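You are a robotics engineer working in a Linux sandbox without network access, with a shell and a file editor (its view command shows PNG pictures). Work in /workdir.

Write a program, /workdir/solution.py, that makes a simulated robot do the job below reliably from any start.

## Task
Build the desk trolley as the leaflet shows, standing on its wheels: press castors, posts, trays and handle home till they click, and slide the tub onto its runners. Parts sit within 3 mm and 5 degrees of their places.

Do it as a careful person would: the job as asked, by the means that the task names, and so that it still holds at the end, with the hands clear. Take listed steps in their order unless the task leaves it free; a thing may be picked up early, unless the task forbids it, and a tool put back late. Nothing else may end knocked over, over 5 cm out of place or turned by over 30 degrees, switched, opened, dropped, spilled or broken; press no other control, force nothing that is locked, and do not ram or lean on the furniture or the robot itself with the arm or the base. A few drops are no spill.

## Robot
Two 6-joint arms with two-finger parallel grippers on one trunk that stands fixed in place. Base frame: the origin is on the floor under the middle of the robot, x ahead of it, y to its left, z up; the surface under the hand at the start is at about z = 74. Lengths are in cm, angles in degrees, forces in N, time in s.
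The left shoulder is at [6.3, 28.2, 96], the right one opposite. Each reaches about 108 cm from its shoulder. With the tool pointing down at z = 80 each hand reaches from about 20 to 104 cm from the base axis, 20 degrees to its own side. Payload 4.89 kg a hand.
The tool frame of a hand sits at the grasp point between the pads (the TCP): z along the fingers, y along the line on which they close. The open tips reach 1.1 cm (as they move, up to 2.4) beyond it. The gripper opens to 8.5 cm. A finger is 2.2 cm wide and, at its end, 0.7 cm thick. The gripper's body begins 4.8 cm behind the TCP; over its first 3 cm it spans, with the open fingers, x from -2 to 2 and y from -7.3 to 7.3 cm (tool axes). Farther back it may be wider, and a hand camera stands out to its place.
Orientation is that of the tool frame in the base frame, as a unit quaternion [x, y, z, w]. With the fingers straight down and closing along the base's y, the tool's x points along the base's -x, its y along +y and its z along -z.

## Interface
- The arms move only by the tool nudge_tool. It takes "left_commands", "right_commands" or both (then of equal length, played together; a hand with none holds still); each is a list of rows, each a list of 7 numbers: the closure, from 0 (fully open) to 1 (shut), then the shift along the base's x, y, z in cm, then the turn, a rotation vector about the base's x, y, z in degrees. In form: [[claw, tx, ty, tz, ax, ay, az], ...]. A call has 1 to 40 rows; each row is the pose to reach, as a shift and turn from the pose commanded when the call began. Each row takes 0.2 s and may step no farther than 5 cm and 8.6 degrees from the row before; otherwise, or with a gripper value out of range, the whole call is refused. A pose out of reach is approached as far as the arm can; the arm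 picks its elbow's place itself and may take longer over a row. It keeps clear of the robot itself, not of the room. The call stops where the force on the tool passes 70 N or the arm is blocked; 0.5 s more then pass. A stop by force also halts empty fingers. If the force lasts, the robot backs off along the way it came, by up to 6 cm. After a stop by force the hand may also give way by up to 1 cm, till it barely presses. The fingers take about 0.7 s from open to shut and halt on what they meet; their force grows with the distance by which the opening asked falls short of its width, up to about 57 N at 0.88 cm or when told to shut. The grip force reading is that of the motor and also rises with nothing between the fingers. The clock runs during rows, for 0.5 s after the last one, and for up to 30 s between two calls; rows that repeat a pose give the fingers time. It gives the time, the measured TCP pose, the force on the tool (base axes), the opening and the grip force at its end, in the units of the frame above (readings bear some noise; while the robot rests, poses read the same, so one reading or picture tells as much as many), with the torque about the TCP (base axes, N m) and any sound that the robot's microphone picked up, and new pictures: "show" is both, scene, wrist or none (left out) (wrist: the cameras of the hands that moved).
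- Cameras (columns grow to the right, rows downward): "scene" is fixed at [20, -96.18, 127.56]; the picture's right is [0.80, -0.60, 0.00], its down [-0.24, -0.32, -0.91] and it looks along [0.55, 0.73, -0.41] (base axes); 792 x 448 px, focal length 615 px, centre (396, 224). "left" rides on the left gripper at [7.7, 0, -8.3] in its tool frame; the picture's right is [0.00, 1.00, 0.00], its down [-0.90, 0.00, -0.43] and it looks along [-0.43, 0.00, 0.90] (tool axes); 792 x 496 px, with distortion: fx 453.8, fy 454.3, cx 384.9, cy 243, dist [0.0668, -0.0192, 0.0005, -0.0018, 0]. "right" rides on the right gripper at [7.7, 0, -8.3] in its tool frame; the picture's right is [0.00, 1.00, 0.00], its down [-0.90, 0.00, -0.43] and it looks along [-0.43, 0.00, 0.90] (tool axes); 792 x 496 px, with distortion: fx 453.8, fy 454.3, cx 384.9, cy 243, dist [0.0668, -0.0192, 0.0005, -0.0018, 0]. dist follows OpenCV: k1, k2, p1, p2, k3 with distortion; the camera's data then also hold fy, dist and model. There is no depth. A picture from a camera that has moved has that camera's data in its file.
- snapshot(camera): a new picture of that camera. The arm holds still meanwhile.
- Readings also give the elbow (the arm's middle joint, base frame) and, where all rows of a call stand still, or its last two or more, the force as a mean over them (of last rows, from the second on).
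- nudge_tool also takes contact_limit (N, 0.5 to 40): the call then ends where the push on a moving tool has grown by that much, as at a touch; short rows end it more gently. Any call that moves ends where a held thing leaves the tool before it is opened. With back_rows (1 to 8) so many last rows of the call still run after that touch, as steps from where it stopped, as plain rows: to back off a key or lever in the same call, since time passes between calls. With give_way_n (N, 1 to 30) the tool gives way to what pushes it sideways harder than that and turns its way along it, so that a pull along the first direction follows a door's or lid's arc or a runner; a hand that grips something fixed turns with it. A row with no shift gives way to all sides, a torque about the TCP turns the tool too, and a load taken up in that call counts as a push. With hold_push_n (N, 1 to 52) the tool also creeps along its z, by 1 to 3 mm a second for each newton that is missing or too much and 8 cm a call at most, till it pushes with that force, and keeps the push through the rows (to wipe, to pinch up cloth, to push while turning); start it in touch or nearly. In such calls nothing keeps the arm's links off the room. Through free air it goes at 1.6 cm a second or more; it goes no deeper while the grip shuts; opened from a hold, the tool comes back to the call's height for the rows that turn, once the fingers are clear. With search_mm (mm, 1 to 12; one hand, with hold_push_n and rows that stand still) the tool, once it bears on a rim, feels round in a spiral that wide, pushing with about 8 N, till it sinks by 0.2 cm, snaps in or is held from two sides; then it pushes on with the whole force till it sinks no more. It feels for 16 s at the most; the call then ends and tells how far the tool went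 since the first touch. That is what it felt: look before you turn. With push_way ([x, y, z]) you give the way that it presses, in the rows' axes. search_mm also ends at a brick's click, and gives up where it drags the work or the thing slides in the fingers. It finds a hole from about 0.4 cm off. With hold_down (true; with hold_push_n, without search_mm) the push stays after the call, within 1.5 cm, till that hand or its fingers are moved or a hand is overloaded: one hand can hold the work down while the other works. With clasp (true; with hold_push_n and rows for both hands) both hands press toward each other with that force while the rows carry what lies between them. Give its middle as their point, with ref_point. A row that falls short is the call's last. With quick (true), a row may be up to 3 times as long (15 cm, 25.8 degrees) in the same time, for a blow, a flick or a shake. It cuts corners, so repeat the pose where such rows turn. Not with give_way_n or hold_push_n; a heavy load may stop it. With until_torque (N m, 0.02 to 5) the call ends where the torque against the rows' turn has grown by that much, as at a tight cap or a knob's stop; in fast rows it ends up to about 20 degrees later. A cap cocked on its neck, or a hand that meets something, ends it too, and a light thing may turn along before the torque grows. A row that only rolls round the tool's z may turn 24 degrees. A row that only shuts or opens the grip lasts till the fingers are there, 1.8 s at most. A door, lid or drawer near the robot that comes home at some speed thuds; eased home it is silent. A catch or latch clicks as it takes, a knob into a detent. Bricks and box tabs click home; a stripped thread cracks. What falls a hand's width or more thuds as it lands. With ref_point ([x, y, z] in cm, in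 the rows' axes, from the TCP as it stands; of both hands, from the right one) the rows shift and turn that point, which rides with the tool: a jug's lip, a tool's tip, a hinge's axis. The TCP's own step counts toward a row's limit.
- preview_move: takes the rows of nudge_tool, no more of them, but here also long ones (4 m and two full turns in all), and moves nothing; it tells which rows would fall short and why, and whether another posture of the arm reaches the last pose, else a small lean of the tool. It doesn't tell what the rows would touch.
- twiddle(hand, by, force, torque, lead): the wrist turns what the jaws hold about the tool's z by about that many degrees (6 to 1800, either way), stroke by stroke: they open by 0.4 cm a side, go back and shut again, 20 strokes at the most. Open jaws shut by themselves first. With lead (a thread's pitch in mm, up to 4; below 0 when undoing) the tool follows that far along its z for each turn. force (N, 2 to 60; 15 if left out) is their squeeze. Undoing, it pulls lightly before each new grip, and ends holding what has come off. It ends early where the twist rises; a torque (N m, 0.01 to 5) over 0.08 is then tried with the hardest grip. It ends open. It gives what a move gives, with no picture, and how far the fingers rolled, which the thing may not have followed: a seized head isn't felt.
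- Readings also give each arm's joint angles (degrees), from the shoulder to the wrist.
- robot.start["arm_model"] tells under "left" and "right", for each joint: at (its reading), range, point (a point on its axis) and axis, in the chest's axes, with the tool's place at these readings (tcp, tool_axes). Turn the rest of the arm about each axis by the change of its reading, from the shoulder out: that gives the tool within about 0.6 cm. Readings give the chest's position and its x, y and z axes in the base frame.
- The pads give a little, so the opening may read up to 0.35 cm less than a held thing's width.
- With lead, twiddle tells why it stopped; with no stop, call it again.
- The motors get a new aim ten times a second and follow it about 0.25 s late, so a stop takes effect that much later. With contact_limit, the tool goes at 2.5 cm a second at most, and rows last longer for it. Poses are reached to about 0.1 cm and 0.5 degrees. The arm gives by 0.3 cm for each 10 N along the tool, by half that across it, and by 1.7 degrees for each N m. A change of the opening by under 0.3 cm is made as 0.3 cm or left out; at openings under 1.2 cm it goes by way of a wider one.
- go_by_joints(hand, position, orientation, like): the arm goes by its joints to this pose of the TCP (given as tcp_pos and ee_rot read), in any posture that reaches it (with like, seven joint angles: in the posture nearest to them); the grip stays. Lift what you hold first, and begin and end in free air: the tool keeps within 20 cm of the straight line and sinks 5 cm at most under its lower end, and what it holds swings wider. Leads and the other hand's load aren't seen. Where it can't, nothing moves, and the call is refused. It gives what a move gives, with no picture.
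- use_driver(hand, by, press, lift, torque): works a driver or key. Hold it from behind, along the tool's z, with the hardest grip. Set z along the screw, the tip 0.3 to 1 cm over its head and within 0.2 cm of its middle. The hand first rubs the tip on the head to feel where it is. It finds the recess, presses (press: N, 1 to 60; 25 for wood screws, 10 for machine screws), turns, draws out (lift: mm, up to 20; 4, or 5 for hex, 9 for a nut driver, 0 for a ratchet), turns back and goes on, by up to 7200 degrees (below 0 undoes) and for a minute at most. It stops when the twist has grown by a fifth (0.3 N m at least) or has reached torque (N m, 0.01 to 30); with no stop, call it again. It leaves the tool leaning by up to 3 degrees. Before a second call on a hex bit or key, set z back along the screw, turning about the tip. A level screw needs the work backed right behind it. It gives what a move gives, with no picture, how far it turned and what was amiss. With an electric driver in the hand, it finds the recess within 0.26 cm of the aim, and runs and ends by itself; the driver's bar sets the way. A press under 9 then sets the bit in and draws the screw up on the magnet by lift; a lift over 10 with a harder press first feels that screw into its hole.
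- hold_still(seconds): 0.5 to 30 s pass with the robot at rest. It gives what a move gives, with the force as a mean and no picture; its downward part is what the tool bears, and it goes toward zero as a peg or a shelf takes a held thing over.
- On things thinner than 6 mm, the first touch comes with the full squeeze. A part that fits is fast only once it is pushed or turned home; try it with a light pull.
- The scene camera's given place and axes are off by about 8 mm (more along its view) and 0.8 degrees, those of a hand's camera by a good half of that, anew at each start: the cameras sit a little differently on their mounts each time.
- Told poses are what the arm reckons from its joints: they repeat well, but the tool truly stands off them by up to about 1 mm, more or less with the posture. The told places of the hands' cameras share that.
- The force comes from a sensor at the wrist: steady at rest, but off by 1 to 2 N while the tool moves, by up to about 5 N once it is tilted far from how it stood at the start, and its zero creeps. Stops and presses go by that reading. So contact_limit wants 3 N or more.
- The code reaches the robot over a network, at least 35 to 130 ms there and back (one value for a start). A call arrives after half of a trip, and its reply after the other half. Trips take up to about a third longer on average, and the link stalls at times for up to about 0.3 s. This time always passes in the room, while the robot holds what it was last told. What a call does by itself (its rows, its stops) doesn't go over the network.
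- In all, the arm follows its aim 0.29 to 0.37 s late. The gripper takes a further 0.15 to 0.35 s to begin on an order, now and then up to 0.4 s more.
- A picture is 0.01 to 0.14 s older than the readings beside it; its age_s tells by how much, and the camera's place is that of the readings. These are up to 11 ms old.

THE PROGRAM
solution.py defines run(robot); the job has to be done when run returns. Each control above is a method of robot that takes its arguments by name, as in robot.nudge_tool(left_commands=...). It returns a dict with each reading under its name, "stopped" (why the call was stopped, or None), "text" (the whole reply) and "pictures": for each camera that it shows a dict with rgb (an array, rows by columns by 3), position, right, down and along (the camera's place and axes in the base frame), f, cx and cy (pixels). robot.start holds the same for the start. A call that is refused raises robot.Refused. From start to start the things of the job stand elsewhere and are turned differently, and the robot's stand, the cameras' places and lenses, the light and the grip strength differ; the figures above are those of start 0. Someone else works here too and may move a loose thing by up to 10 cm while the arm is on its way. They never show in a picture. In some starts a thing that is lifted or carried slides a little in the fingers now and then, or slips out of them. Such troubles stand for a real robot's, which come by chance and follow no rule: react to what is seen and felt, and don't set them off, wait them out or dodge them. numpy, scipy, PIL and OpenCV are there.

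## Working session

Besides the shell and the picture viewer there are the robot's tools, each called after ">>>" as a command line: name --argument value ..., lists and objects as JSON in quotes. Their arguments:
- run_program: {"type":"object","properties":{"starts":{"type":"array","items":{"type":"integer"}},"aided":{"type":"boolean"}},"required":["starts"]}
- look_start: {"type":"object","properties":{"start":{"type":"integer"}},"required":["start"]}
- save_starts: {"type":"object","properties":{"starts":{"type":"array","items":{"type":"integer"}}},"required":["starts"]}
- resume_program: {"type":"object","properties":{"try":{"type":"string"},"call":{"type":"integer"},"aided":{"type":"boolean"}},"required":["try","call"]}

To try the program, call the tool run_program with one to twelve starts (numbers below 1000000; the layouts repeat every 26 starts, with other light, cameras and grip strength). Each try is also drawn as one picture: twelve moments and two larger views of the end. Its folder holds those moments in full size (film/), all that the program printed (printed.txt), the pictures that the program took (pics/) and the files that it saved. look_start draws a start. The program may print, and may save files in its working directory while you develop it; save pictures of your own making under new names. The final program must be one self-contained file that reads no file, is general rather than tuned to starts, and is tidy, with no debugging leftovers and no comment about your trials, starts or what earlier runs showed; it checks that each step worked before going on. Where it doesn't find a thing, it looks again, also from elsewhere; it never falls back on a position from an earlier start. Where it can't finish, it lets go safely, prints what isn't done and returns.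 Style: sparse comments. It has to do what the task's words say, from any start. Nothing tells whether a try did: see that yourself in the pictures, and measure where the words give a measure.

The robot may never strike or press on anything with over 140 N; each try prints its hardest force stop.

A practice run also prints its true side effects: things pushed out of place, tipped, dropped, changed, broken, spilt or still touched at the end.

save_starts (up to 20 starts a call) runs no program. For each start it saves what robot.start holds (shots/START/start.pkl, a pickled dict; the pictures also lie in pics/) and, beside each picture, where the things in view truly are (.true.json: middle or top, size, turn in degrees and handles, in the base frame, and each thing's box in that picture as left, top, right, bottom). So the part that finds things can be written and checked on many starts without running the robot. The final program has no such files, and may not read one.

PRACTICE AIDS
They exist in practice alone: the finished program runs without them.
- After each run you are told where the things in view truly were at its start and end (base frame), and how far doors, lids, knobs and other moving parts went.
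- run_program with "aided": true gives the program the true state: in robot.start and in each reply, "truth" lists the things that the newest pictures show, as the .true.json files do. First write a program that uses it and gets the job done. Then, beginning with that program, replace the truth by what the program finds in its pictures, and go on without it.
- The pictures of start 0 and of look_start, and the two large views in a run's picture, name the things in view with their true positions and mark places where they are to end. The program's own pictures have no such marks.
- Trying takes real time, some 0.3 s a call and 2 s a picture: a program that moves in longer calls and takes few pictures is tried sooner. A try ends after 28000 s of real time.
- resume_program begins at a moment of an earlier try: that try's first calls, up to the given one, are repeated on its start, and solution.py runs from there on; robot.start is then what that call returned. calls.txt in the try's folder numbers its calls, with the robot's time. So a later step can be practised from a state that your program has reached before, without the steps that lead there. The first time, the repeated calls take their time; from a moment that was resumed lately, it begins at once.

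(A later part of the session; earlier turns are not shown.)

```bash
cd /workdir && cat src/a_geom.py src/b_shape.py src/c_kin.py
```

```text
"""Builds the desk trolley: castors, posts, shelf, posts, top, handle, tub."""
import collections
import functools
import itertools
import math

import cv2
import numpy as np
from scipy.ndimage import gaussian_filter
from scipy.spatial.transform import Rotation

HANDS = ("left", "right")
X, Y, Z = np.eye(3)
DOWN = np.diag([-1.0, 1.0, -1.0])
MIRROR = np.diag([1.0, -1.0, 1.0])
TABLE = 74.0


class Trouble(Exception):
    """A step could not be done."""


# ---------------------------------------------------------------- geometry

def unit(v):
    v = np.asarray(v, float)
    return v / np.maximum(np.linalg.norm(v, axis=-1, keepdims=True), 1e-12)


def turn(axis, degrees):
    return cv2.Rodrigues(unit(axis) * np.radians(degrees))[0]


def turn_vector(R):
    return np.degrees(Rotation.from_matrix(R).as_rotvec())


def angle(a, b):
    return np.degrees(np.arccos(np.clip(unit(a) @ unit(b), -1, 1)))


def heading(v):
    return np.degrees(np.arctan2(v[1], v[0]))


def wrap(degrees, period=360):
    return (degrees + period / 2) % period - period / 2


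def pose(R=None, p=(0, 0, 0)):
    T = np.eye(4)
    T[:3, 3] = p
    if R is not None:
        T[:3, :3] = R
    return T


def flat(x, y, z, yaw):
    return pose(turn(Z, yaw), (x, y, z))


def inv(T):
    return pose(T[:3, :3].T, -T[:3, :3].T @ T[:3, 3])


def apply(T, P):
    return np.asarray(P, float) @ T[:3, :3].T + T[:3, 3]


def shifted(T, d):
    return pose(T[:3, :3], T[:3, 3] + d)


def swung(T, R, about):
    return pose(R @ T[:3, :3], R @ (T[:3, 3] - about) + about)


def frame(z, y):
    """Axes with the given z, and y as near as can be to the given one."""
    z = unit(z)
    x = unit(np.cross(y, z))
    return np.column_stack([x, np.cross(z, x), z])


def across(axis):
    return frame(axis, X if abs(unit(axis)[0]) < 0.8 else Y)


def align(a, b):
    """The least turn that takes direction a to b."""
    axis = np.cross(unit(a), unit(b))
    return turn(axis if np.linalg.norm(axis) > 1e-9 else across(a)[:, 0], angle(a, b))


def apart(A, B):
    cos = (np.trace(A[:3, :3].T @ B[:3, :3]) - 1) / 2
    return np.linalg.norm(A[:3, 3] - B[:3, 3]), np.degrees(np.arccos(np.clip(cos, -1, 1)))



def straight(A, B, step):
    """Poses from after A up to B."""
    far, bent = apart(A, B)
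    swing = np.radians(turn_vector(B[:3, :3] @ A[:3, :3].T))
    n = int(max(1, np.ceil(far / step), np.ceil(bent / 3)))
    return [pose(cv2.Rodrigues(t * swing)[0] @ A[:3, :3], A[:3, 3] + t * (B[:3, 3] - A[:3, 3])) for t in np.arange(1, n + 1) / n]

# ---------------------------------------------------------------- shapes

def portions(counts):
    """For items cut into so many pieces: each piece's item, and its middle from 0 to 1."""
    counts = counts.astype(int)
    k = np.repeat(np.arange(len(counts)), counts)
    return k, ((np.arange(len(k)) - (np.cumsum(counts) - counts)[k] + 0.5) / counts[k])[:, None]


class Shape:
    """A union of boxes and rods, with the edges that a camera sees of it."""

    def __init__(self):
        self.boxes, self.rods, self.lines, self.rings, self.tubes = [], [], [], [], []

    def box(self, lo, hi, edges=1.0):
        lo, hi = np.minimum(lo, hi).astype(float), np.maximum(lo, hi).astype(float)
        self.boxes.append(((lo + hi) / 2, (hi - lo) / 2))
        corners = np.array(list(itertools.product(*zip(lo, hi))))
        if edges:
            for i, j in itertools.combinations(range(8), 2):
                if i ^ j in (1, 2, 4):
                    self.line(corners[i], corners[j], edges)
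        return self

    def rod(self, a, b, r, edges=1.0, caps=(1.0, 1.0), r_end=None):
        a, b = np.array(a, float), np.array(b, float)
        r_end = r if r_end is None else r_end
        self.rods.append((a, b, min(r, r_end)))
        if edges:
            self.tubes.append((a, b, r, r_end, edges))
        for centre, radius, weight in ((a, r, caps[0]), (b, r_end, caps[1])):
            if weight:
                self.ring(centre, b - a, radius, weight)
        return self

    def line(self, a, b, weight=1.0):
        self.lines.append((np.array(a, float), np.array(b, float), weight))
        return self

    def ring(self, centre, axis, r, weight=1.0):
        self.rings.append((np.array(centre, float), across(axis), r, weight))
        return self

    def add(self, other, by):
        self.boxes += [(centre + by, half) for centre, half in other.boxes]
        self.rings += [(centre + by, *rest) for centre, *rest in other.rings]
        for kind in ("rods", "lines", "tubes"):
            getattr(self, kind).extend((a + by, b + by, *rest) for a, b, *rest in getattr(other, kind))
        return self

    def bounds(self, R=np.eye(3)):
        ends = [R @ centre + k * np.abs(R) @ half for centre, half in self.boxes for k in (-1, 1)]
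        for a, b, r in self.rods:
            ends += [R @ p + k * r * np.sqrt(1.0001 - (R @ unit(b - a)) ** 2) for p in (a, b) for k in (-1, 1)]
        return np.min(ends, 0), np.max(ends, 0)

    def balls(self, least=0.3):
        """Rows of x, y, z, radius that together fill the shape."""
        found = []
        for centre, half in self.boxes:
            r = max(half.min(), least)
            inner = np.maximum(half - r, 0)
            grid = [np.linspace(-h, h, 1 + int(np.ceil(1.3 * h / r))) for h in inner]
            found += [(*(centre + p), r) for p in itertools.product(*grid)]
        for a, b, r in self.rods:
            length = np.linalg.norm(b - a)
            inner = max(length / 2 - 0.7 * r, 0)
            found += [(*((a + b) / 2 + t * unit(b - a)), r) for t in np.linspace(-inner, inner, 1 + int(np.ceil(2 * inner / r)))]
        return np.array(found)

    def edges(self, eye, step):
        """Points, tangents and weights of the edges that are in sight from eye."""
        found = []
        lines = [np.array(k) for k in zip(*self.lines)] or [np.zeros((0, 3)), np.zeros((0, 3)), np.zeros(0)]
        if self.tubes:
            a, b, ra, rb, weight = (np.array(k) for k in zip(*self.tubes))
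            axis = unit(b - a)
            up = ((eye - a) * axis).sum(1)
            off = eye - a - axis * up[:, None]
            cos = ((ra + (rb - ra) * up / np.linalg.norm(b - a, axis=1)) / (np.linalg.norm(off, axis=1) + 1e-9))[:, None]
            for side in (-1, 1):
                n = unit(off) * cos + side * np.cross(axis, unit(off)) * np.sqrt(np.maximum(1 - cos * cos, 0))
                new = a + ra[:, None] * n, b + rb[:, None] * n, weight
                lines = [np.concatenate([old, k[np.abs(cos[:, 0]) < 0.95]]) for old, k in zip(lines, new)]
        a, b, weight = lines
        k, t = portions(np.maximum(1, np.linalg.norm(b - a, axis=1) / step))
        found.append((a[k] + (b - a)[k] * t, unit(b - a)[k], weight[k]))
        if self.rings:
            centre, R, r, weight = (np.array(k) for k in zip(*self.rings))
            k, t = portions(np.maximum(14, 2 * np.pi * r / step))
            cos, sin = np.cos(2 * np.pi * t), np.sin(2 * np.pi * t)
            found.append((centre[k] + r[k, None] * (cos * R[k, :, 0] + sin * R[k, :, 1]),
                          cos * R[k, :, 1] - sin * R[k, :, 0], weight[k]))
        P, along, weight = (np.concatenate(k) for k in zip(*found))
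        seen = ~self.hides(eye, P + 0.04 * unit(eye - P), -0.02)
        return P[seen], along[seen], weight[seen]

    def hides(self, eye, P, grow=0.0):
        """Whether the shape lies between eye and each point."""
        D = np.ascontiguousarray((P - eye).T) + 1e-9
        hit = np.zeros(len(P), bool)
        for centre, half in self.boxes:
            t0, t1 = (centre - half - grow - eye)[:, None] / D, (centre + half + grow - eye)[:, None] / D
            enter, leave = np.minimum(t0, t1).max(0), np.maximum(t0, t1).min(0)
            hit |= (enter < leave) & (enter < 1) & (leave > 0)
        squares = (D * D).sum(0)
        for a, b, r in self.rods:
            length, o = math.dist(a, b), eye - a
            axis = (b - a) / length
            da, oa = axis @ D + 1e-12, o @ axis
            A, B = squares - da * da + 1e-9, o @ D - oa * da
            disc = B * B - A * (o @ o - oa * oa - (r + grow) ** 2)
            near = np.nonzero(disc > 0)[0]
            if len(near):
                A, B, da, root = A[near], B[near], da[near], np.sqrt(disc[near])
                t0, t1 = (-grow - oa) / da, (length + grow - oa) / da
                enter = np.maximum((-B - root) / A, np.minimum(t0, t1))
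                leave = np.minimum((-B + root) / A, np.maximum(t0, t1))
                hit[near] |= (enter < leave) & (enter < 1) & (leave > 0)
        return hit

    def distance(self, P):
        """Signed distance of each point from the shape."""
        best = np.full(len(P), np.inf)
        parts = [np.abs(P - centre) - half for centre, half in self.boxes]
        for a, b, r in self.rods:
            length, axis = np.linalg.norm(b - a), unit(b - a)
            h = (P - a) @ axis
            radial = np.linalg.norm(P - a - h[:, None] * axis, axis=1)
            parts.append(np.column_stack([radial - r, np.abs(h - length / 2) - length / 2]))
        for q in parts:
            best = np.minimum(best, np.linalg.norm(np.maximum(q, 0), axis=1) + np.minimum(q.max(1), 0))
        return best

# ---------------------------------------------------------------- the arms' joints

SHOULDER = np.array([6.0, -42.0, 96.0])
UPPER_ARM, FOREARM, WRIST_SIDE, WRIST_LINK, TOOL_LENGTH = 42.5, 39.2, 13.4, 10.0, 24.2
JOINT_LOW = np.array([-165, -90, 14, -61, 12, -171.0])
JOINT_HIGH = np.array([165, 107, 159, 269, 165, 171.0])
LENS = pose(turn(Y, -25.4) @ turn(Z, 90), (7.68, 0, -8.29))


def mirrored(side, T):
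    """The left arm is the right one's mirror image."""
    M = pose(MIRROR)
    return M @ T @ M if side > 0 else np.asarray(T)


def turns(k, degrees):
    c, s = np.cos(np.radians(degrees)), np.sin(np.radians(degrees))
    R = np.tile(np.eye(3), (len(c), 1, 1))
    i, j = (k + 1) % 3, (k + 2) % 3
    R[:, i, i], R[:, i, j], R[:, j, i], R[:, j, j] = c, -s, s, c
    return R


def joints(side, poses):
    """Joint angles for tool poses; a pose out of reach gives the stretched arm."""
    T = mirrored(side, np.asarray(poses))
    w = T[:, :3, 3] - TOOL_LENGTH * T[:, :3, 2] - SHOULDER
    rho = np.maximum(np.hypot(w[:, 0], w[:, 1]), WRIST_SIDE + 0.1)
    pan = np.degrees(np.arctan2(w[:, 1], w[:, 0]) - np.arcsin(WRIST_SIDE / rho))
    M = turns(2, -pan) @ T[:, :3, :3] @ DOWN
    pitch = np.arctan2(M[:, 0, 2], M[:, 2, 2])
    r = np.sqrt(rho ** 2 - WRIST_SIDE ** 2) - WRIST_LINK * np.cos(pitch)
    z = w[:, 2] + WRIST_LINK * np.sin(pitch)
    elbow = np.arccos(np.clip((r * r + z * z - UPPER_ARM ** 2 - FOREARM ** 2) / (2 * UPPER_ARM * FOREARM), -1, 1))
    lift = np.arctan2(r, z) - np.arctan2(FOREARM * np.sin(elbow), UPPER_ARM + FOREARM * np.cos(elbow))
    rest = [lift, elbow, lift + elbow - pitch, np.arccos(np.clip(-M[:, 1, 2], -1, 1)),
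            -np.arctan2(M[:, 1, 0], M[:, 1, 1])]
    return np.column_stack([pan, np.degrees(rest).T])


def leeway(q):
    """Degrees to the nearest joint limit; below 0 where the pose can't be had."""
    return np.minimum(q - JOINT_LOW, JOINT_HIGH - q).min(-1)


def skeleton(side, q):
    """Tool poses, and the corners of the arm from the shoulder to the wrist, for joint angles."""
    a, b = np.radians(q[:, 1]), np.radians(q[:, 1] + q[:, 2])
    pan, pitch = turns(2, q[:, 0]), turns(1, q[:, 1] + q[:, 2] - q[:, 3])
    elbow = UPPER_ARM * np.column_stack([np.sin(a), 0 * a, np.cos(a)])
    end = elbow + FOREARM * np.column_stack([np.sin(b), 0 * b, np.cos(b)])
    side_step = WRIST_SIDE * Y
    points = np.stack([0 * elbow + side_step, elbow + side_step, elbow, end, end + side_step,
                       end + side_step + WRIST_LINK * pitch[:, :, 0]], 1)
    points = points @ pan.transpose(0, 2, 1) + SHOULDER
    T = np.tile(np.eye(4), (len(q), 1, 1))
    T[:, :3, :3] = pan @ pitch @ turns(0, 90 - q[:, 4]) @ DOWN @ turns(2, q[:, 5])
    T[:, :3, 3] = points[:, -1] + TOOL_LENGTH * T[:, :3, 2]
    return mirrored(side, T), points * (1, -side, 1)


def course(side, A, B, step):
    """Poses on a straight line from A to B, turning the way that the joints allow."""
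    qa, qb = joints(side, [A, B])
    far, bent = apart(A, B)
    plain = bent < 25 and abs(qb[5] - qa[5]) < 120
    n = int(max(1, np.ceil(far / step), np.ceil(bent / 6.5)))
    while True:
        t = np.linspace(0, 1, n + 1)[:, None]
        T = skeleton(side, qa + (qb - qa) * t)[0]
        if plain:
            T[:, :3, :3] = Rotation.from_rotvec(t * np.radians(turn_vector(B[:3, :3] @ A[:3, :3].T))).as_matrix() @ A[:3, :3]
        T[:, :3, 3] = A[:3, 3] + (B[:3, 3] - A[:3, 3]) * t
        T[0], T[-1] = A, B
        worst = max(apart(*pair)[1] for pair in zip(T, T[1:]))
        if worst < 7:
            return T[1:]
        n = int(np.ceil(n * worst / 6.5))


def leaning(yaw, lean=0.0):
    """Tool axes with the fingers down, then leant toward yaw; the camera is on the other side."""
    return turn(Z, yaw) @ turn(Y, -lean) @ DOWN


def sighting(point, distance, yaw, pitch, roll=0.0):
    """The tool pose whose camera has the point in view, clear of the fingers."""
    axes = turn(Z, yaw) @ turn(Y, -pitch) @ turn(Z, roll)
    R = axes @ turn(Y, 25.4 - 5) @ DOWN
    return pose(R, point + axes[:, 2] * distance - R @ LENS[:3, 3])
```

```bash
cd /workdir && cat src/d_vision.py src/e_parts.py
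```

```text
# ---------------------------------------------------------------- pictures

OTHER, BLUE, CREAM, WOOD, BLACK, GREY, HIDDEN = range(7)


class Camera:
    """What is known of one hand camera: its error on the mount, and its colour cast."""

    def __init__(self):
        self.error = np.eye(4)
        self.cast = None


def told_pose(picture):
    U, _, Vt = np.linalg.svd(np.column_stack([picture[k] for k in ("right", "down", "along")]))
    return pose(U @ Vt, picture["position"])


class View:
    """One picture, with what hides parts of it as (shape, pose) pairs."""

    def __init__(self, picture, camera, screens=()):
        self.camera, self.screens = camera, list(screens)
        self.told = told_pose(picture)
        self.f = np.array([picture["f"], picture.get("fy", picture["f"])])
        self.centre = np.array([picture["cx"], picture["cy"]])
        self.dist = np.array(picture.get("dist", np.zeros(5)), float)
        rgb = np.asarray(picture["rgb"], np.float32)
        self.size = np.array(rgb.shape[1::-1])
        self.image = cv2.GaussianBlur(rgb, (0, 0), 0.7)
        self.label = self._classify(cv2.GaussianBlur(rgb, (0, 0), 1.0))
        self._masks, self._shown = {}, (None, None)

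    def _classify(self, rgb):
        r, g, b = np.moveaxis(np.log(rgb + 4), 2, 0)
        warm, green, light = r - b, g - (r + b) / 2, rgb.mean(2)
        table = (warm < -0.35) & (np.abs(green) < 0.18) & (light > 35)
        if table.mean() > 0.08:
            self.camera.cast = np.median(warm[table]) + 0.63, np.median(green[table]) - 0.04
        cast = self.camera.cast or (0.0, 0.0)
        warm, green = warm - cast[0], green - cast[1]
        level = np.median(light[table]) if table.mean() > 0.08 else np.percentile(light, 60)
        label = np.full(light.shape, OTHER, np.uint8)
        plain = np.abs(green - 0.05) < 0.2
        label[plain & (np.abs(warm) < 0.33)] = GREY
        label[plain & (warm < -0.3)] = BLUE
        label[(warm > 0.1) & (warm < 0.62) & (green > 0.19 * warm) & (green < 0.3)] = CREAM
        label[(warm > 0.42) & (green <= 0.19 * warm) & (green > -0.1)] = WOOD
        label[(light < 0.62 * level) & (np.abs(warm + 0.02) < 0.26) & (np.abs(green) < 0.11)] = BLACK
        return label

    @property
    def T(self):
        return self.told @ self.camera.error

    @property
    def eye(self):
        return self.T[:3, 3]

    def mask(self, colours):
        if colours not in self._masks:
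            self._masks[colours] = cv2.GaussianBlur(np.isin(self.label, colours).astype(np.float32), (0, 0), 1.2)
        return self._masks[colours]

    def project(self, P):
        back = inv(self.T).astype(P.dtype)
        x, y, depth = back[:3, :3] @ P.T + back[:3, 3:]
        depth = np.maximum(depth, 1e-3)
        x, y = (x / depth).clip(-1.5, 1.5), (y / depth).clip(-1.5, 1.5)
        r2 = x * x + y * y
        (k1, k2, p1, p2, k3), (fx, fy), (cx, cy) = self.dist.tolist(), self.f.tolist(), self.centre.tolist()
        near = np.minimum(r2, 1.6)
        gain = 1 + near * (k1 + near * (k2 + near * k3)) + 2 * p1 * y + 2 * p2 * x
        return np.column_stack([(x * gain + p2 * r2) * fx + cx, (y * gain + p1 * r2) * fy + cy])

    def rays(self, uv):
        K = np.array([[self.f[0], 0, self.centre[0]], [0, self.f[1], self.centre[1]], [0, 0, 1]])
        xy = cv2.undistortPoints(np.array(uv, float).reshape(-1, 1, 2), K, self.dist).reshape(-1, 2)
        return np.column_stack([xy, np.ones(len(xy))]) @ self.T[:3, :3].T

    def on_plane(self, uv, z):
        d = self.rays(uv)
        return self.eye + d * ((z - self.eye[2]) / d[:, 2:])

    def within(self, uv, margin=3):
        u, v = uv.T
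        return (u > margin) & (v > margin) & (u < self.size[0] - 1 - margin) & (v < self.size[1] - 1 - margin)

    def shown(self):
        """The labels, with the hands blanked out."""
        if self._shown[0] is not self.camera.error:
            w, h = self.size // 8
            ends = self.eye + 70 * self.rays(np.mgrid[:h, :w][::-1].reshape(2, -1).T * 8 + 3.5)
            hidden = np.zeros(len(ends), bool)
            for shape, T in self.screens:
                hidden |= shape.hides(apply(inv(T), self.eye), apply(inv(T), ends), 0.3)
            hidden = np.kron(hidden.reshape(h, w), np.ones((8, 8), bool))
            label = self.label.copy()
            label[:8 * h, :8 * w][hidden] = HIDDEN
            self._shown = self.camera.error, label
        return self._shown[1]

    def sees(self, P, others=()):
        seen = self.within(self.project(P))
        for shape, T in self.screens + list(others):
            back = inv(T)
            seen[seen] = ~shape.hides(apply(back, self.eye), apply(back, P[seen]))
        return seen


def sample(image, uv):
    shape = uv.shape[:-1]
    uv = uv.reshape(-1, 2).astype(np.float32)
    uv = np.concatenate([uv, np.zeros((-len(uv) % 1000 or 1000 * (len(uv) == 0), 2), np.float32)])
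    out = cv2.remap(image, uv.reshape(-1, 1000, 2), None, cv2.INTER_LINEAR, borderMode=cv2.BORDER_REPLICATE)
    return out.reshape(len(uv), -1)[:int(np.prod(shape))].reshape(shape + image.shape[2:])


def match_edges(view, shape, T, reach, colours=None, others=()):
    """Pairs the shape's edges with the picture's. With colours, only its outline against that mask."""
    eye = apply(inv(T), view.eye)
    P, along, weight = shape.edges(eye, max(0.12, np.linalg.norm(eye) / 90))
    seen = view.sees(apply(T, P), others)
    P, along, weight = P[seen], along[seen], weight[seen]
    side = unit(np.cross(along, P - eye))
    if colours:
        near = [shape.hides(eye, eye + 3 * (P + 0.12 * k * side - eye)) for k in (-1, 1)]
        side = side * np.where(near[0], 1, -1)[:, None]
        P, along, side, weight = (k[near[0] != near[1]] for k in (P, along, side, np.ones(len(P))))
    W = apply(T, P)
    uv = view.project(W)
    tangent = unit(view.project(apply(T, P + 0.01 * along)) - uv)
    normal = tangent[:, ::-1] * (1, -1)
    normal *= np.where(((view.project(apply(T, P + 0.01 * side)) - uv) * normal).sum(1) < 0, -1, 1)[:, None]
    s = np.arange(-reach - 1.5, reach + 1.75, 0.5)
    spots = uv[:, None] + s[:, None] * normal[:, None]
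    image = view.mask(colours) if colours else view.image
    profile = sum(sample(image, spots + k * tangent[:, None]) for k in (-1.3, 0, 1.3)) / 3
    slope = profile[:, :-4] - profile[:, 4:]
    if colours:
        slope = slope / 0.2
    else:
        slope = np.linalg.norm(slope, axis=2) / (4 + 0.03 * profile[:, 2:-2].mean(2))
    s = s[3:-3]
    before, peak, after = slope[:, :-2], slope[:, 1:-1], slope[:, 2:]
    score = np.where((peak >= before) & (peak > after) & (peak > 1), np.sqrt(np.clip(peak, 0, 8)), 0)
    best = (score * np.exp(-0.7 * (s / reach) ** 2)).argmax(1)
    pick = np.arange(len(P)), best
    found = score[pick] > 0
    offset = s[best] + 0.25 * (after - before)[pick] / np.maximum((2 * peak - before - after)[pick], 1e-6)
    strength = np.where(found, np.clip(peak[pick] / 3, 0, 1), 0)
    return P, normal, (uv * normal).sum(1) + np.where(found, offset, 0), weight, strength


class Fit:
    """A shape whose pose is sought. spread holds its leeway: shifts (cm), then turns (degrees), in axes."""

    def __init__(self, shape, T, spread, colours=(CREAM,), axes=None, pivot=(0, 0, 0)):
        self.shape, self.T, self.colours, self.pivot = shape, T.copy(), colours, np.array(pivot, float)
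        axes = np.eye(3) if axes is None else axes
        scale = np.concatenate([spread[:3], np.radians(spread[3:])])
        self.basis = np.kron(np.eye(2), axes) * scale
        self.gone = np.zeros(6)
        self.score, self.count, self.error = 0.0, 0, np.full(6, np.inf)

    def step(self, x):
        move = self.basis @ x
        self.T = shifted(swung(self.T, cv2.Rodrigues(move[3:])[0], apply(self.T, self.pivot)), move[:3])
        self.gone += x


COARSE = ((16, True), (10, True), (6, True), (4, False), (3, False), (2, False), (2, False))
NEAR = COARSE[1:]
FINE = COARSE[3:]


def adjust(views, fits, plan=COARSE, cameras=(), others=()):
    """Moves the fits, and the given cameras on their mounts, till the edges agree with the views."""
    bodies = list(fits) + list(cameras)
    n = 6 * len(bodies)
    for reach, outline in plan:
        pairs = []
        for view in views:
            for k, fit in enumerate(fits):
                if view in getattr(fit, "views", views):
                    rest = list(others) + [(f.shape, f.T) for f in fits if f is not fit and view in getattr(f, "views", views)]
                    pairs.append((view, k) + match_edges(view, fit.shape, fit.T, reach,
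                                                         fit.colours if outline else None, rest))
        for sweep in range(3):
            H = np.eye(n)
            g = -np.concatenate([b.gone for b in bodies])
            tally = np.zeros((len(fits), 2))
            for view, k, P, normal, target, weight, strength in pairs:
                fit, R = fits[k], view.T[:3, :3]
                W = apply(fit.T, P)
                miss = target - (view.project(W) * normal).sum(1)
                Q = (W - view.eye) @ R
                dQ = normal * view.f / Q[:, 2:]
                dQ = np.column_stack([dQ, -(dQ * Q[:, :2]).sum(1) / Q[:, 2]])
                dW = dQ @ R.T
                J = np.zeros((len(P), n))
                J[:, 6 * k:6 * k + 6] = np.hstack([dW, np.cross(W - apply(fit.T, fit.pivot), dW)]) @ fit.basis
                for j, mount in enumerate(cameras, len(fits)):
                    if mount.camera is view.camera:
                        J[:, 6 * j:6 * j + 6] = -np.hstack([dQ, np.cross(Q, dQ)]) @ mount.basis
                width = max(0.7, reach * 0.4 / (1 + 0.5 * sweep))
                w = weight * strength / (1 + (miss / width) ** 2) ** 2 / (2.0 * width) ** 2
                H += J.T @ (J * w[:, None])
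                g += J.T @ (w * miss)
                tally[k] += (weight * (strength > 0) * np.exp(-(miss / 1.5) ** 2)).sum(), weight.sum()
            x = np.linalg.solve(H, g)
            for j, body in enumerate(bodies):
                body.step(x[6 * j:6 * j + 6])
    spread = np.linalg.inv(H)
    for k, fit in enumerate(fits):
        fit.score, fit.count = tally[k, 0] / (tally[k, 1] + 5), tally[k, 0]
        fit.error = np.sqrt(np.diag(fit.basis @ spread[6 * k:6 * k + 6, 6 * k:6 * k + 6] @ fit.basis.T))
    return fits[0]


class Mount:
    """A camera's place on its mount, as something to adjust."""

    def __init__(self, camera, shifts=(0.6, 0.6, 1.0), degrees=0.7):
        self.camera = camera
        self.basis = np.diag([*shifts] + [np.radians(degrees)] * 3)
        self.gone = np.zeros(6)

    def step(self, x):
        move = self.basis @ x
        self.camera.error = self.camera.error @ pose(cv2.Rodrigues(move[3:])[0], move[:3])
        self.gone += x

# ---------------------------------------------------------------- the parts

CORNERS = np.array([(9.2, 5.7, 0), (9.2, -5.7, 0), (-9.2, -5.7, 0), (-9.2, 5.7, 0)])
WALL_X, WALL_Y, WALL, RIM, FLOOR = 10.34, 6.85, 0.64, 2.6, 0.55
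STUB, RUNNER = 1.32, 1.1
STEM, WHEEL, WHEEL_WIDTH = 1.1, 1.425, 2.68
AXLE = np.array([0.885, 0, 2.34])
POST, SPIGOT, TIER = 8.55, 1.15, 10.11
WHEELS_HIGH = STUB + AXLE[2] + WHEEL
BAR = np.array([2.37, 0, 4.71])
TUB_RIM, TUB_WALL, TUB_HANGS = 3.6, 5.87, 0.55


def tray_shape(kind):
    """A tray, open side up, from the middle of its underside."""
    s = Shape().box((-WALL_X, -WALL_Y + 0.3, 0), (WALL_X, WALL_Y - 0.3, FLOOR), 0)
    for k in (-1, 1):
        s.box((k * WALL_X, -4.6, 0), (k * (WALL_X - WALL), 4.6, RIM - 0.05), 0)
        s.box((-8.1, k * WALL_Y, 0), (8.1, k * (WALL_Y - WALL), RIM - 0.05), 0)
        for inset, z, weight in ((0, 0, 1), (0, RIM - 0.05, 1), (WALL, RIM - 0.05, 1), (WALL, FLOOR, 0.3)):
            s.line((k * (WALL_X - inset), -4.2, z), (k * (WALL_X - inset), 4.2, z), weight)
            s.line((-7.7, k * (WALL_Y - inset), z), (7.7, k * (WALL_Y - inset), z), weight)
        if kind == "top":
            s.box((k * 7.1, -6.2, 0), (k * 6.8, 6.2, -RUNNER), 0.5)
            s.box((k * 6.8, -6.2, -0.8), (k * 5.98, 6.2, -RUNNER), 0.5)
    for c in CORNERS:
        s.rod(c, c + RIM * Z, 1.43)
        if kind != "top" or c[0] > 0:
            s.ring(c + RIM * Z, Z, 0.8, 3)
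        if kind == "base":
            s.rod(c, c - STUB * Z, 0.82, caps=(0.3, 1)).ring(c - STUB * Z, Z, 0.384, 3)
        else:
            s.ring(c, Z, 1.0, 2)
    return s


@functools.cache
def castor_shape():
    """From the seat of its collar, with the stem toward -z."""
    s = Shape().rod(-STEM * Z, 0 * Z, 0.38, caps=(1, 0)).rod(0 * Z, 0.34 * Z, 0.735)
    s.rod(0.34 * Z, 1.3 * Z, 0.69, caps=(0, 0), r_end=0.6)
    s.rod(AXLE - 1.33 * Y, AXLE + 1.33 * Y, WHEEL, caps=(1.5, 1.5))
    s.rod((0.92, -1.32, 2.22), (0.92, 1.32, 2.22), 1.52, caps=(0.3, 0.3))
    return s.ring(AXLE - 1.33 * Y, Y, 0.956, 2).ring(AXLE + 1.33 * Y, Y, 0.956, 2)


@functools.cache
def post_shape():
    """From its shoulder, with the spigot toward -z."""
    return Shape().rod(0 * Z, POST * Z, 1.0, caps=(1, 2)).rod(-SPIGOT * Z, 0 * Z, 0.8, caps=(1, 0)).ring(POST * Z, Z, 0.8, 2)


def about_axle(degrees):
    return swung(np.eye(4), turn(Y, degrees), AXLE)


LEG = np.array([(0, 5.7, 1.1), (0, 5.7, 2.19), (1.41, 5.7, 3.99), (2.13, 5.26, 4.53), (2.37, 4.44, 4.71)])


@functools.cache
def handle_shape():
    """From between the seats of its collars, with the pegs toward -z, leaning toward +x."""
    s = Shape().rod(LEG[-1], LEG[-1] @ MIRROR, 0.8, caps=(0, 0))
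    for leg in (LEG, LEG @ MIRROR):
        seat = leg[0] * (1, 1, 0)
        s.rod(seat, leg[0], 1.02, caps=(1, 0.5)).rod(seat - 1.13 * Z, seat, 0.8, caps=(1, 0))
        for a, b in zip(leg, leg[1:]):
            s.rod(a, b, 0.8, caps=(0, 0))
    return s


@functools.cache
def tub_shape():
    """From the middle of its underside; the flanges toward +-x ride on the runners."""
    s = Shape().box((-5.5, -5.5, 0), (5.5, 5.5, 0.2), 0)
    for k in (-1, 1):
        s.box((k * 6.61, -6.2, TUB_RIM - 0.17), (k * 5.68, 6.2, TUB_RIM), 0)
        s.box((-6.61, k * 6.2, TUB_RIM - 0.17), (6.61, k * 5.63, TUB_RIM), 0)
        s.box((k * 5.8, -5.4, 0.1), (k * 5.6, 5.4, TUB_RIM - 0.2), 0)
        s.box((-5.45, k * 5.8, 0.1), (5.45, k * 5.55, TUB_RIM - 0.2), 0)
        for x, y, z in ((6.61, 6.2, TUB_RIM), (6.61, 6.2, TUB_RIM - 0.17), (5.68, 5.63, TUB_RIM)):
            s.line((k * x, -y, z), (k * x, y, z)).line((-x, k * y, z), (x, k * y, z))
    return s


def fingertip(width):
    """How far the tips reach beyond the TCP at this opening."""
    return 2.35 - 5.7 * (1 - np.sqrt(1 - (max(width / 2 - 0.55, 0) / 5.7) ** 2))


@functools.cache
def hand_shape(width, camera=True):
    s, tip, gap = Shape(), fingertip(width), width / 2
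    for k in (-1, 1):
        s.box((-1.1, k * gap, tip - 3.75), (1.1, k * (gap + 0.7), tip))
        s.box((-0.7, k * (gap + 0.5), tip - 3.75), (0.7, k * (gap + 1.35), tip - 0.6))
        s.box((-1.4, k * (gap + 0.1), tip - 5.6), (1.4, k * (gap + 2.8), tip - 3.7))
        s.rod((0, k * (gap + 2.0), tip - 4.8), (0, k * (4.9 + 0.08 * width), -7.2 - 0.25 * width), 1.2)
        s.rod((0, k * (gap + 0.9), tip - 5.0), (0, k * 1.3, -8), 1.1)
    s.box((-2, -4.2, -10.5), (2, 4.2, -4.9)).rod(-22 * Z, -10 * Z, 4.0).box((-5.4, -1.7, -12), (-2.9, 1.7, -8.2))
    if camera:
        s.box((6.0, -1.9, -11.7), (10.1, 1.9, -7.8)).rod((3.5, 0, -12.3), (7.5, 0, -10.3), 0.9)
    return s


@functools.cache
def filling(shape, least):
    return shape.balls(least)


class Thing:
    def __init__(self, name, shape, T=None, colours=(CREAM,)):
        self.name, self.T, self.colours = name, T, colours
        self.reshape(shape)

    def reshape(self, shape):
        self.shape, self.bounds = shape, shape.bounds()
        self.crate = Shape().box(*self.bounds, 0)

    @property
    def balls(self):
        return filling(self.shape, 0.5)

    @property
    def core(self):
        return filling(self.shape, 0.8)[:, :3]

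    @property
    def body(self):
        return self.shape, self.T

    @property
    def middle(self):
        return apply(self.T, (self.bounds[0] + self.bounds[1]) / 2)

    def corners(self, grow=0.0):
        return apply(self.T, list(itertools.product(*zip(self.bounds[0] - grow, self.bounds[1] + grow))))

    def fit(self, spread, **more):
        return Fit(self.shape, self.T, spread, self.colours, **more)

    def distance(self, P, within=np.inf):
        """Signed distances; those beyond within are only bounded from below."""
        P = apply(inv(self.T), P)
        d = np.maximum(self.bounds[0] - P, P - self.bounds[1]).max(-1)
        near = d < within
        if near.any():
            d[near] = self.shape.distance(P[near])
        return d
```

```bash
cd /workdir && cat src/f_robot.py
```

```text
# ---------------------------------------------------------------- moving

OPEN = 8.5
LINKS = np.array([[.5, .5, 0, 0], [.25, .75, 0, 0], [0, 1, 0, 0], [0, .5, .5, 0], [0, 0, 1, 0], [0, 0, 0, 1]])


def backed(T, by):
    return shifted(T, -by * T[:3, 2])


def nearest(P, r, things, care):
    """For each set of balls, its least distance from the things, up to care."""
    lo, hi = (P - r[:, None]).min(1), (P + r[:, None]).max(1)
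    least = np.full(len(P), float(care))
    for thing in things:
        corners = thing.corners()
        near = ((lo < corners.max(0) + care) & (hi > corners.min(0) - care)).all(1)
        if near.any():
            least[near] = np.minimum(least[near], (thing.distance(P[near], r + care) - r).min(1))
    return least


def room_for(thing, poses, things, care=3.0):
    poses = np.asarray(poses)
    P = thing.balls[:, :3] @ poses[:, :3, :3].transpose(0, 2, 1) + poses[:, None, :3, 3]
    return nearest(P, thing.balls[:, 3], [other for other in things if other is not thing], care)


class Arm:
    def __init__(self, name):
        self.name, self.side = name, 1 if name == "left" else -1
        self.camera = Camera()
        self.claw, self.aim = 0.0, None
        self.grasp, self.load, self.hold, self.held_width = None, None, None, 0.0

    def read(self, reply):
        get = lambda key: reply[self.name + "_" + key]
        self.T = pose(Rotation.from_quat(get("ee_rot")).as_matrix(), get("tcp_pos"))
        self.force, self.width = np.array(get("ft_force")), float(get("grip_width"))
        if self.load:
            self.load.T = self.T @ self.hold

    @property
    def gap(self):
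        return round(max(self.width, 0.0), 1)

    @property
    def shoulder(self):
        return SHOULDER * (1, -self.side, 1)

    def bearing(self, point):
        return heading(point - self.shoulder)

    def reaches(self, poses):
        return leeway(joints(self.side, poses)) >= 0

    def strain(self, poses):
        """A cost that grows toward the joint limits, and is infinite at them."""
        spare = leeway(joints(self.side, poses))
        return np.where(spare > 2, np.maximum(1 - spare / 15, 0) ** 2, np.inf)

    def things(self, T=None, width=None):
        """The hand and the forearm as things in the other arm's way."""
        T = self.T if T is None else T
        points = skeleton(self.side, joints(self.side, [T]))[1][0]
        links = Shape()
            links.rod(a - 4.5 * unit(b - a), b + 4.5 * unit(b - a), 5.0)
        return [Thing("hand", hand_shape(self.gap if width is None else width), T), Thing("forearm", links, np.eye(4))]


class Mover:
    """The two arms among the things on the table."""

    def __init__(self, robot):
        self.robot = robot
        self.left, self.right = self.arms = [Arm(name) for name in HANDS]
        self.things = []
        self.snapped = False
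        self.random = np.random.default_rng(1)
        self.read(robot.start)
        for arm in self.arms:
            arm.aim = arm.T

    def other(self, arm):
        return self.right if arm is self.left else self.left

    def read(self, reply):
        for arm in self.arms:
            arm.read(reply)
        self.snapped |= any(line.startswith("heard") and ("snap" in line or "click" in line)
                            for line in reply["text"].split("\n"))
        for arm in self.arms:
            if arm.load and arm.width < 0.6 * arm.held_width:
                name, arm.load = arm.load.name, None
                raise Trouble(f"the {name} slipped out of the fingers")
        return reply["stopped"]

    def pause(self):
        self.read(self.robot.hold_still(seconds=0.5))

    def look(self, arm):
        picture = self.robot.snapshot(camera=arm.name)["pictures"][arm.name]
        screens = [(hand_shape(arm.gap, False), arm.T)] + [thing.body for thing in self.other(arm).things()]
        return View(picture, arm.camera, screens)

    def follow(self, arm, poses, **options):
        """Runs through the poses; gives the reason if it was stopped."""
        poses = list(poses)
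        while poses:
            rows = []
            for T in poses[:40]:
                row = np.concatenate([[arm.claw], T[:3, 3] - arm.aim[:3, 3], turn_vector(T[:3, :3] @ arm.aim[:3, :3].T)])
                if rows and (np.linalg.norm(row[4:] - rows[-1][4:]) > 8.4 or np.linalg.norm(row[4:]) > 150):
                    break
                rows.append(row)
            try:
                reply = self.robot.nudge_tool(**{arm.name + "_commands": np.array(rows).tolist()}, **options)
            except self.robot.Refused as refusal:
                raise Trouble(f"a move was refused: {refusal}")
            arm.aim, poses = poses[len(rows) - 1], poses[len(rows):]
            try:
                self.read(reply)
            finally:
                if reply["stopped"]:
                    arm.aim = arm.T
            if reply["stopped"]:
                return reply["stopped"]

    def slide(self, arm, T, step=3.0, touch=None):
        """Straight to T. With touch, only till the push has grown by so much; tells whether it got there."""
        options = {"contact_limit": touch} if touch else {}
        for _ in range(3):
            stopped = self.follow(arm, [*course(arm.side, arm.aim, T, step), T], **options)
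            if not stopped or "left the tool" not in stopped:
                break
        return not stopped

    def shift(self, arm, by, step=3.0, touch=None):
        return self.slide(arm, shifted(arm.aim, by), step, touch)

    def settle(self, arm, goal, touch=None):
        """In free air: to goal as the joints read it. Tells whether the hand is there."""
        for _ in range(3):
            far, bent = apart(arm.T, goal)
            arm.aim = arm.T
            if far < 0.04 and bent < 0.2:
                return True
            if not self.slide(arm, goal, 1.5, touch if far > 0.3 else None):
                return False
        far, bent = apart(arm.T, goal)
        return far < 0.2 and bent < 1.0

    def relax(self, arm):
        """Takes the push off without moving."""
        self.slide(arm, arm.T)

    def spread(self, arm, width):
        claw = float(np.clip(1 - width / OPEN, 0, 1))
        if claw != arm.claw:
            arm.claw = claw
            for _ in range(4):
                before = arm.width
                self.follow(arm, [arm.aim] * 3)
                if abs(arm.width - before) < 0.05 or abs(arm.width - width) < 0.15:
                    break

    def around(self, arm, skip=()):
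        """The things in an arm's way; skip may name the other arm too."""
        other = self.other(arm)
        return [thing for thing in self.things if thing not in skip] + ([] if other in skip else other.things())

    def clearance(self, arm, poses, things=None, width=None, care=3.0):
        """How near the arm comes to the things, for each pose; -99 where it can't be had. With no width: as it is now."""
        poses, things = np.asarray(poses), self.around(arm) if things is None else things
        q = joints(arm.side, poses)
        good = leeway(q) >= 0
        result = np.full(len(poses), -99.0)
        balls = filling(hand_shape(arm.gap if width is None else width), 0.3)
        if arm.load and width is None:
            balls = np.vstack([balls, np.column_stack([apply(arm.hold, arm.load.balls[:, :3]), arm.load.balls[:, 3]])])
        if good.any():
            P = balls[:, :3] @ poses[good, :3, :3].transpose(0, 2, 1) + poses[good, None, :3, 3]
            P = np.concatenate([P, LINKS @ skeleton(arm.side, q[good])[1]], 1)
            r = np.concatenate([balls[:, 3], np.full(len(LINKS), 6.5)])
            result[good] = nearest(P, r, [thing for thing in things if thing is not arm.load], care)
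        return result

    def drawn_in(self, arm, T):
        """The pose moved toward the shoulder till it is in reach."""
        toward = unit((arm.shoulder - T[:3, 3]) * (1, 1, 0))
        poses = [shifted(T, toward * d) for d in range(0, 40, 2)]
        return poses[int(np.argmax(arm.reaches(poses)))]

    def routes(self, arm, A, B):
        yield [B]
        high = max(A[2, 3], B[2, 3])
        for rise in (0, 4, 8, 13, 19, 26, 34):
            up, over = (self.drawn_in(arm, shifted(T, (high + rise - T[2, 3]) * Z)) for T in (A, B))
            yield [up, over, B]
        middle = course(arm.side, A, B, 4.0)
        back = [shifted(backed(T, 5), 5 * Z) for T in (A, B)]
        for k in range(120):
            via = shifted(middle[self.random.integers(len(middle))], self.random.uniform((-30, -20, -5), (10, 20, 25)))
            yield [back[0], via, back[1], B] if k % 2 else [via, B]

    def route(self, arm, goal, things):
        """Stops on a way to goal that keeps well off the things, and the poses along it."""
        start = arm.aim
        ends = self.clearance(arm, [start, goal], things)
        best = -np.inf, None, None
        for stops in self.routes(arm, start, goal) if ends[1] >= 0 else ():
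            stops = [b for a, b in zip([start] + stops, stops) if max(apart(a, b)) > 0.01 or b is goal]
            path = np.concatenate([course(arm.side, a, b, 2.0) for a, b in zip([start] + stops, stops)])
            q = joints(arm.side, [start, *path])
            if np.abs(np.diff(q, axis=0)).max() > 25 or leeway(q).min() < min(leeway(q)[0], 0) - 2:
                continue
            near = [np.linalg.norm(path[:, :3, 3] - T[:3, 3], axis=1) for T in (start, goal)]
            wanted = np.minimum(2.0, np.minimum(*(np.clip(c, -1, 2) - 0.25 + 0.12 * d for c, d in zip(ends, near))))
            room = self.clearance(arm, path, things)
            room[room < -90] = 2.0
            if (room - wanted).min() > best[0] and room.min() > min(ends[0] - 0.1, 0.3):
                best = (room - wanted).min(), stops, path
            if best[0] >= 0:
                break
        return best[1:]

    def travel(self, arm, goal, make_way=True):
        """To goal through free air; an idle other arm goes out of the way first."""
        other = self.other(arm)
        if make_way and not other.grasp:
            path = self.route(arm, goal, self.around(arm, [other]))[1]
            if path is not None and np.abs(self.clearance(arm, path, other.things(), care=4)).min() < 3:
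                self.park(other)
        stops = self.route(arm, goal, self.around(arm))[0]
        if not stops:
            raise Trouble("there is no free way for the arm")
        for T in stops:
            if not self.slide(arm, T, 3.0 if arm.load else 4.5):
                raise Trouble("the arm met something on its way")
        if apart(arm.T, goal)[0] > 0.2 or apart(arm.T, goal)[1] > 0.7:
            self.pause()
        arm.aim = arm.T

    def park(self, arm):
        for z in (104, 112, 120):
            T = pose(leaning(-10 * arm.side, 10), (46, 46 * arm.side, z))
            if self.clearance(arm, [T])[0] > 2:
                return self.travel(arm, T, False) if apart(arm.T, T)[0] > 1 else None
```

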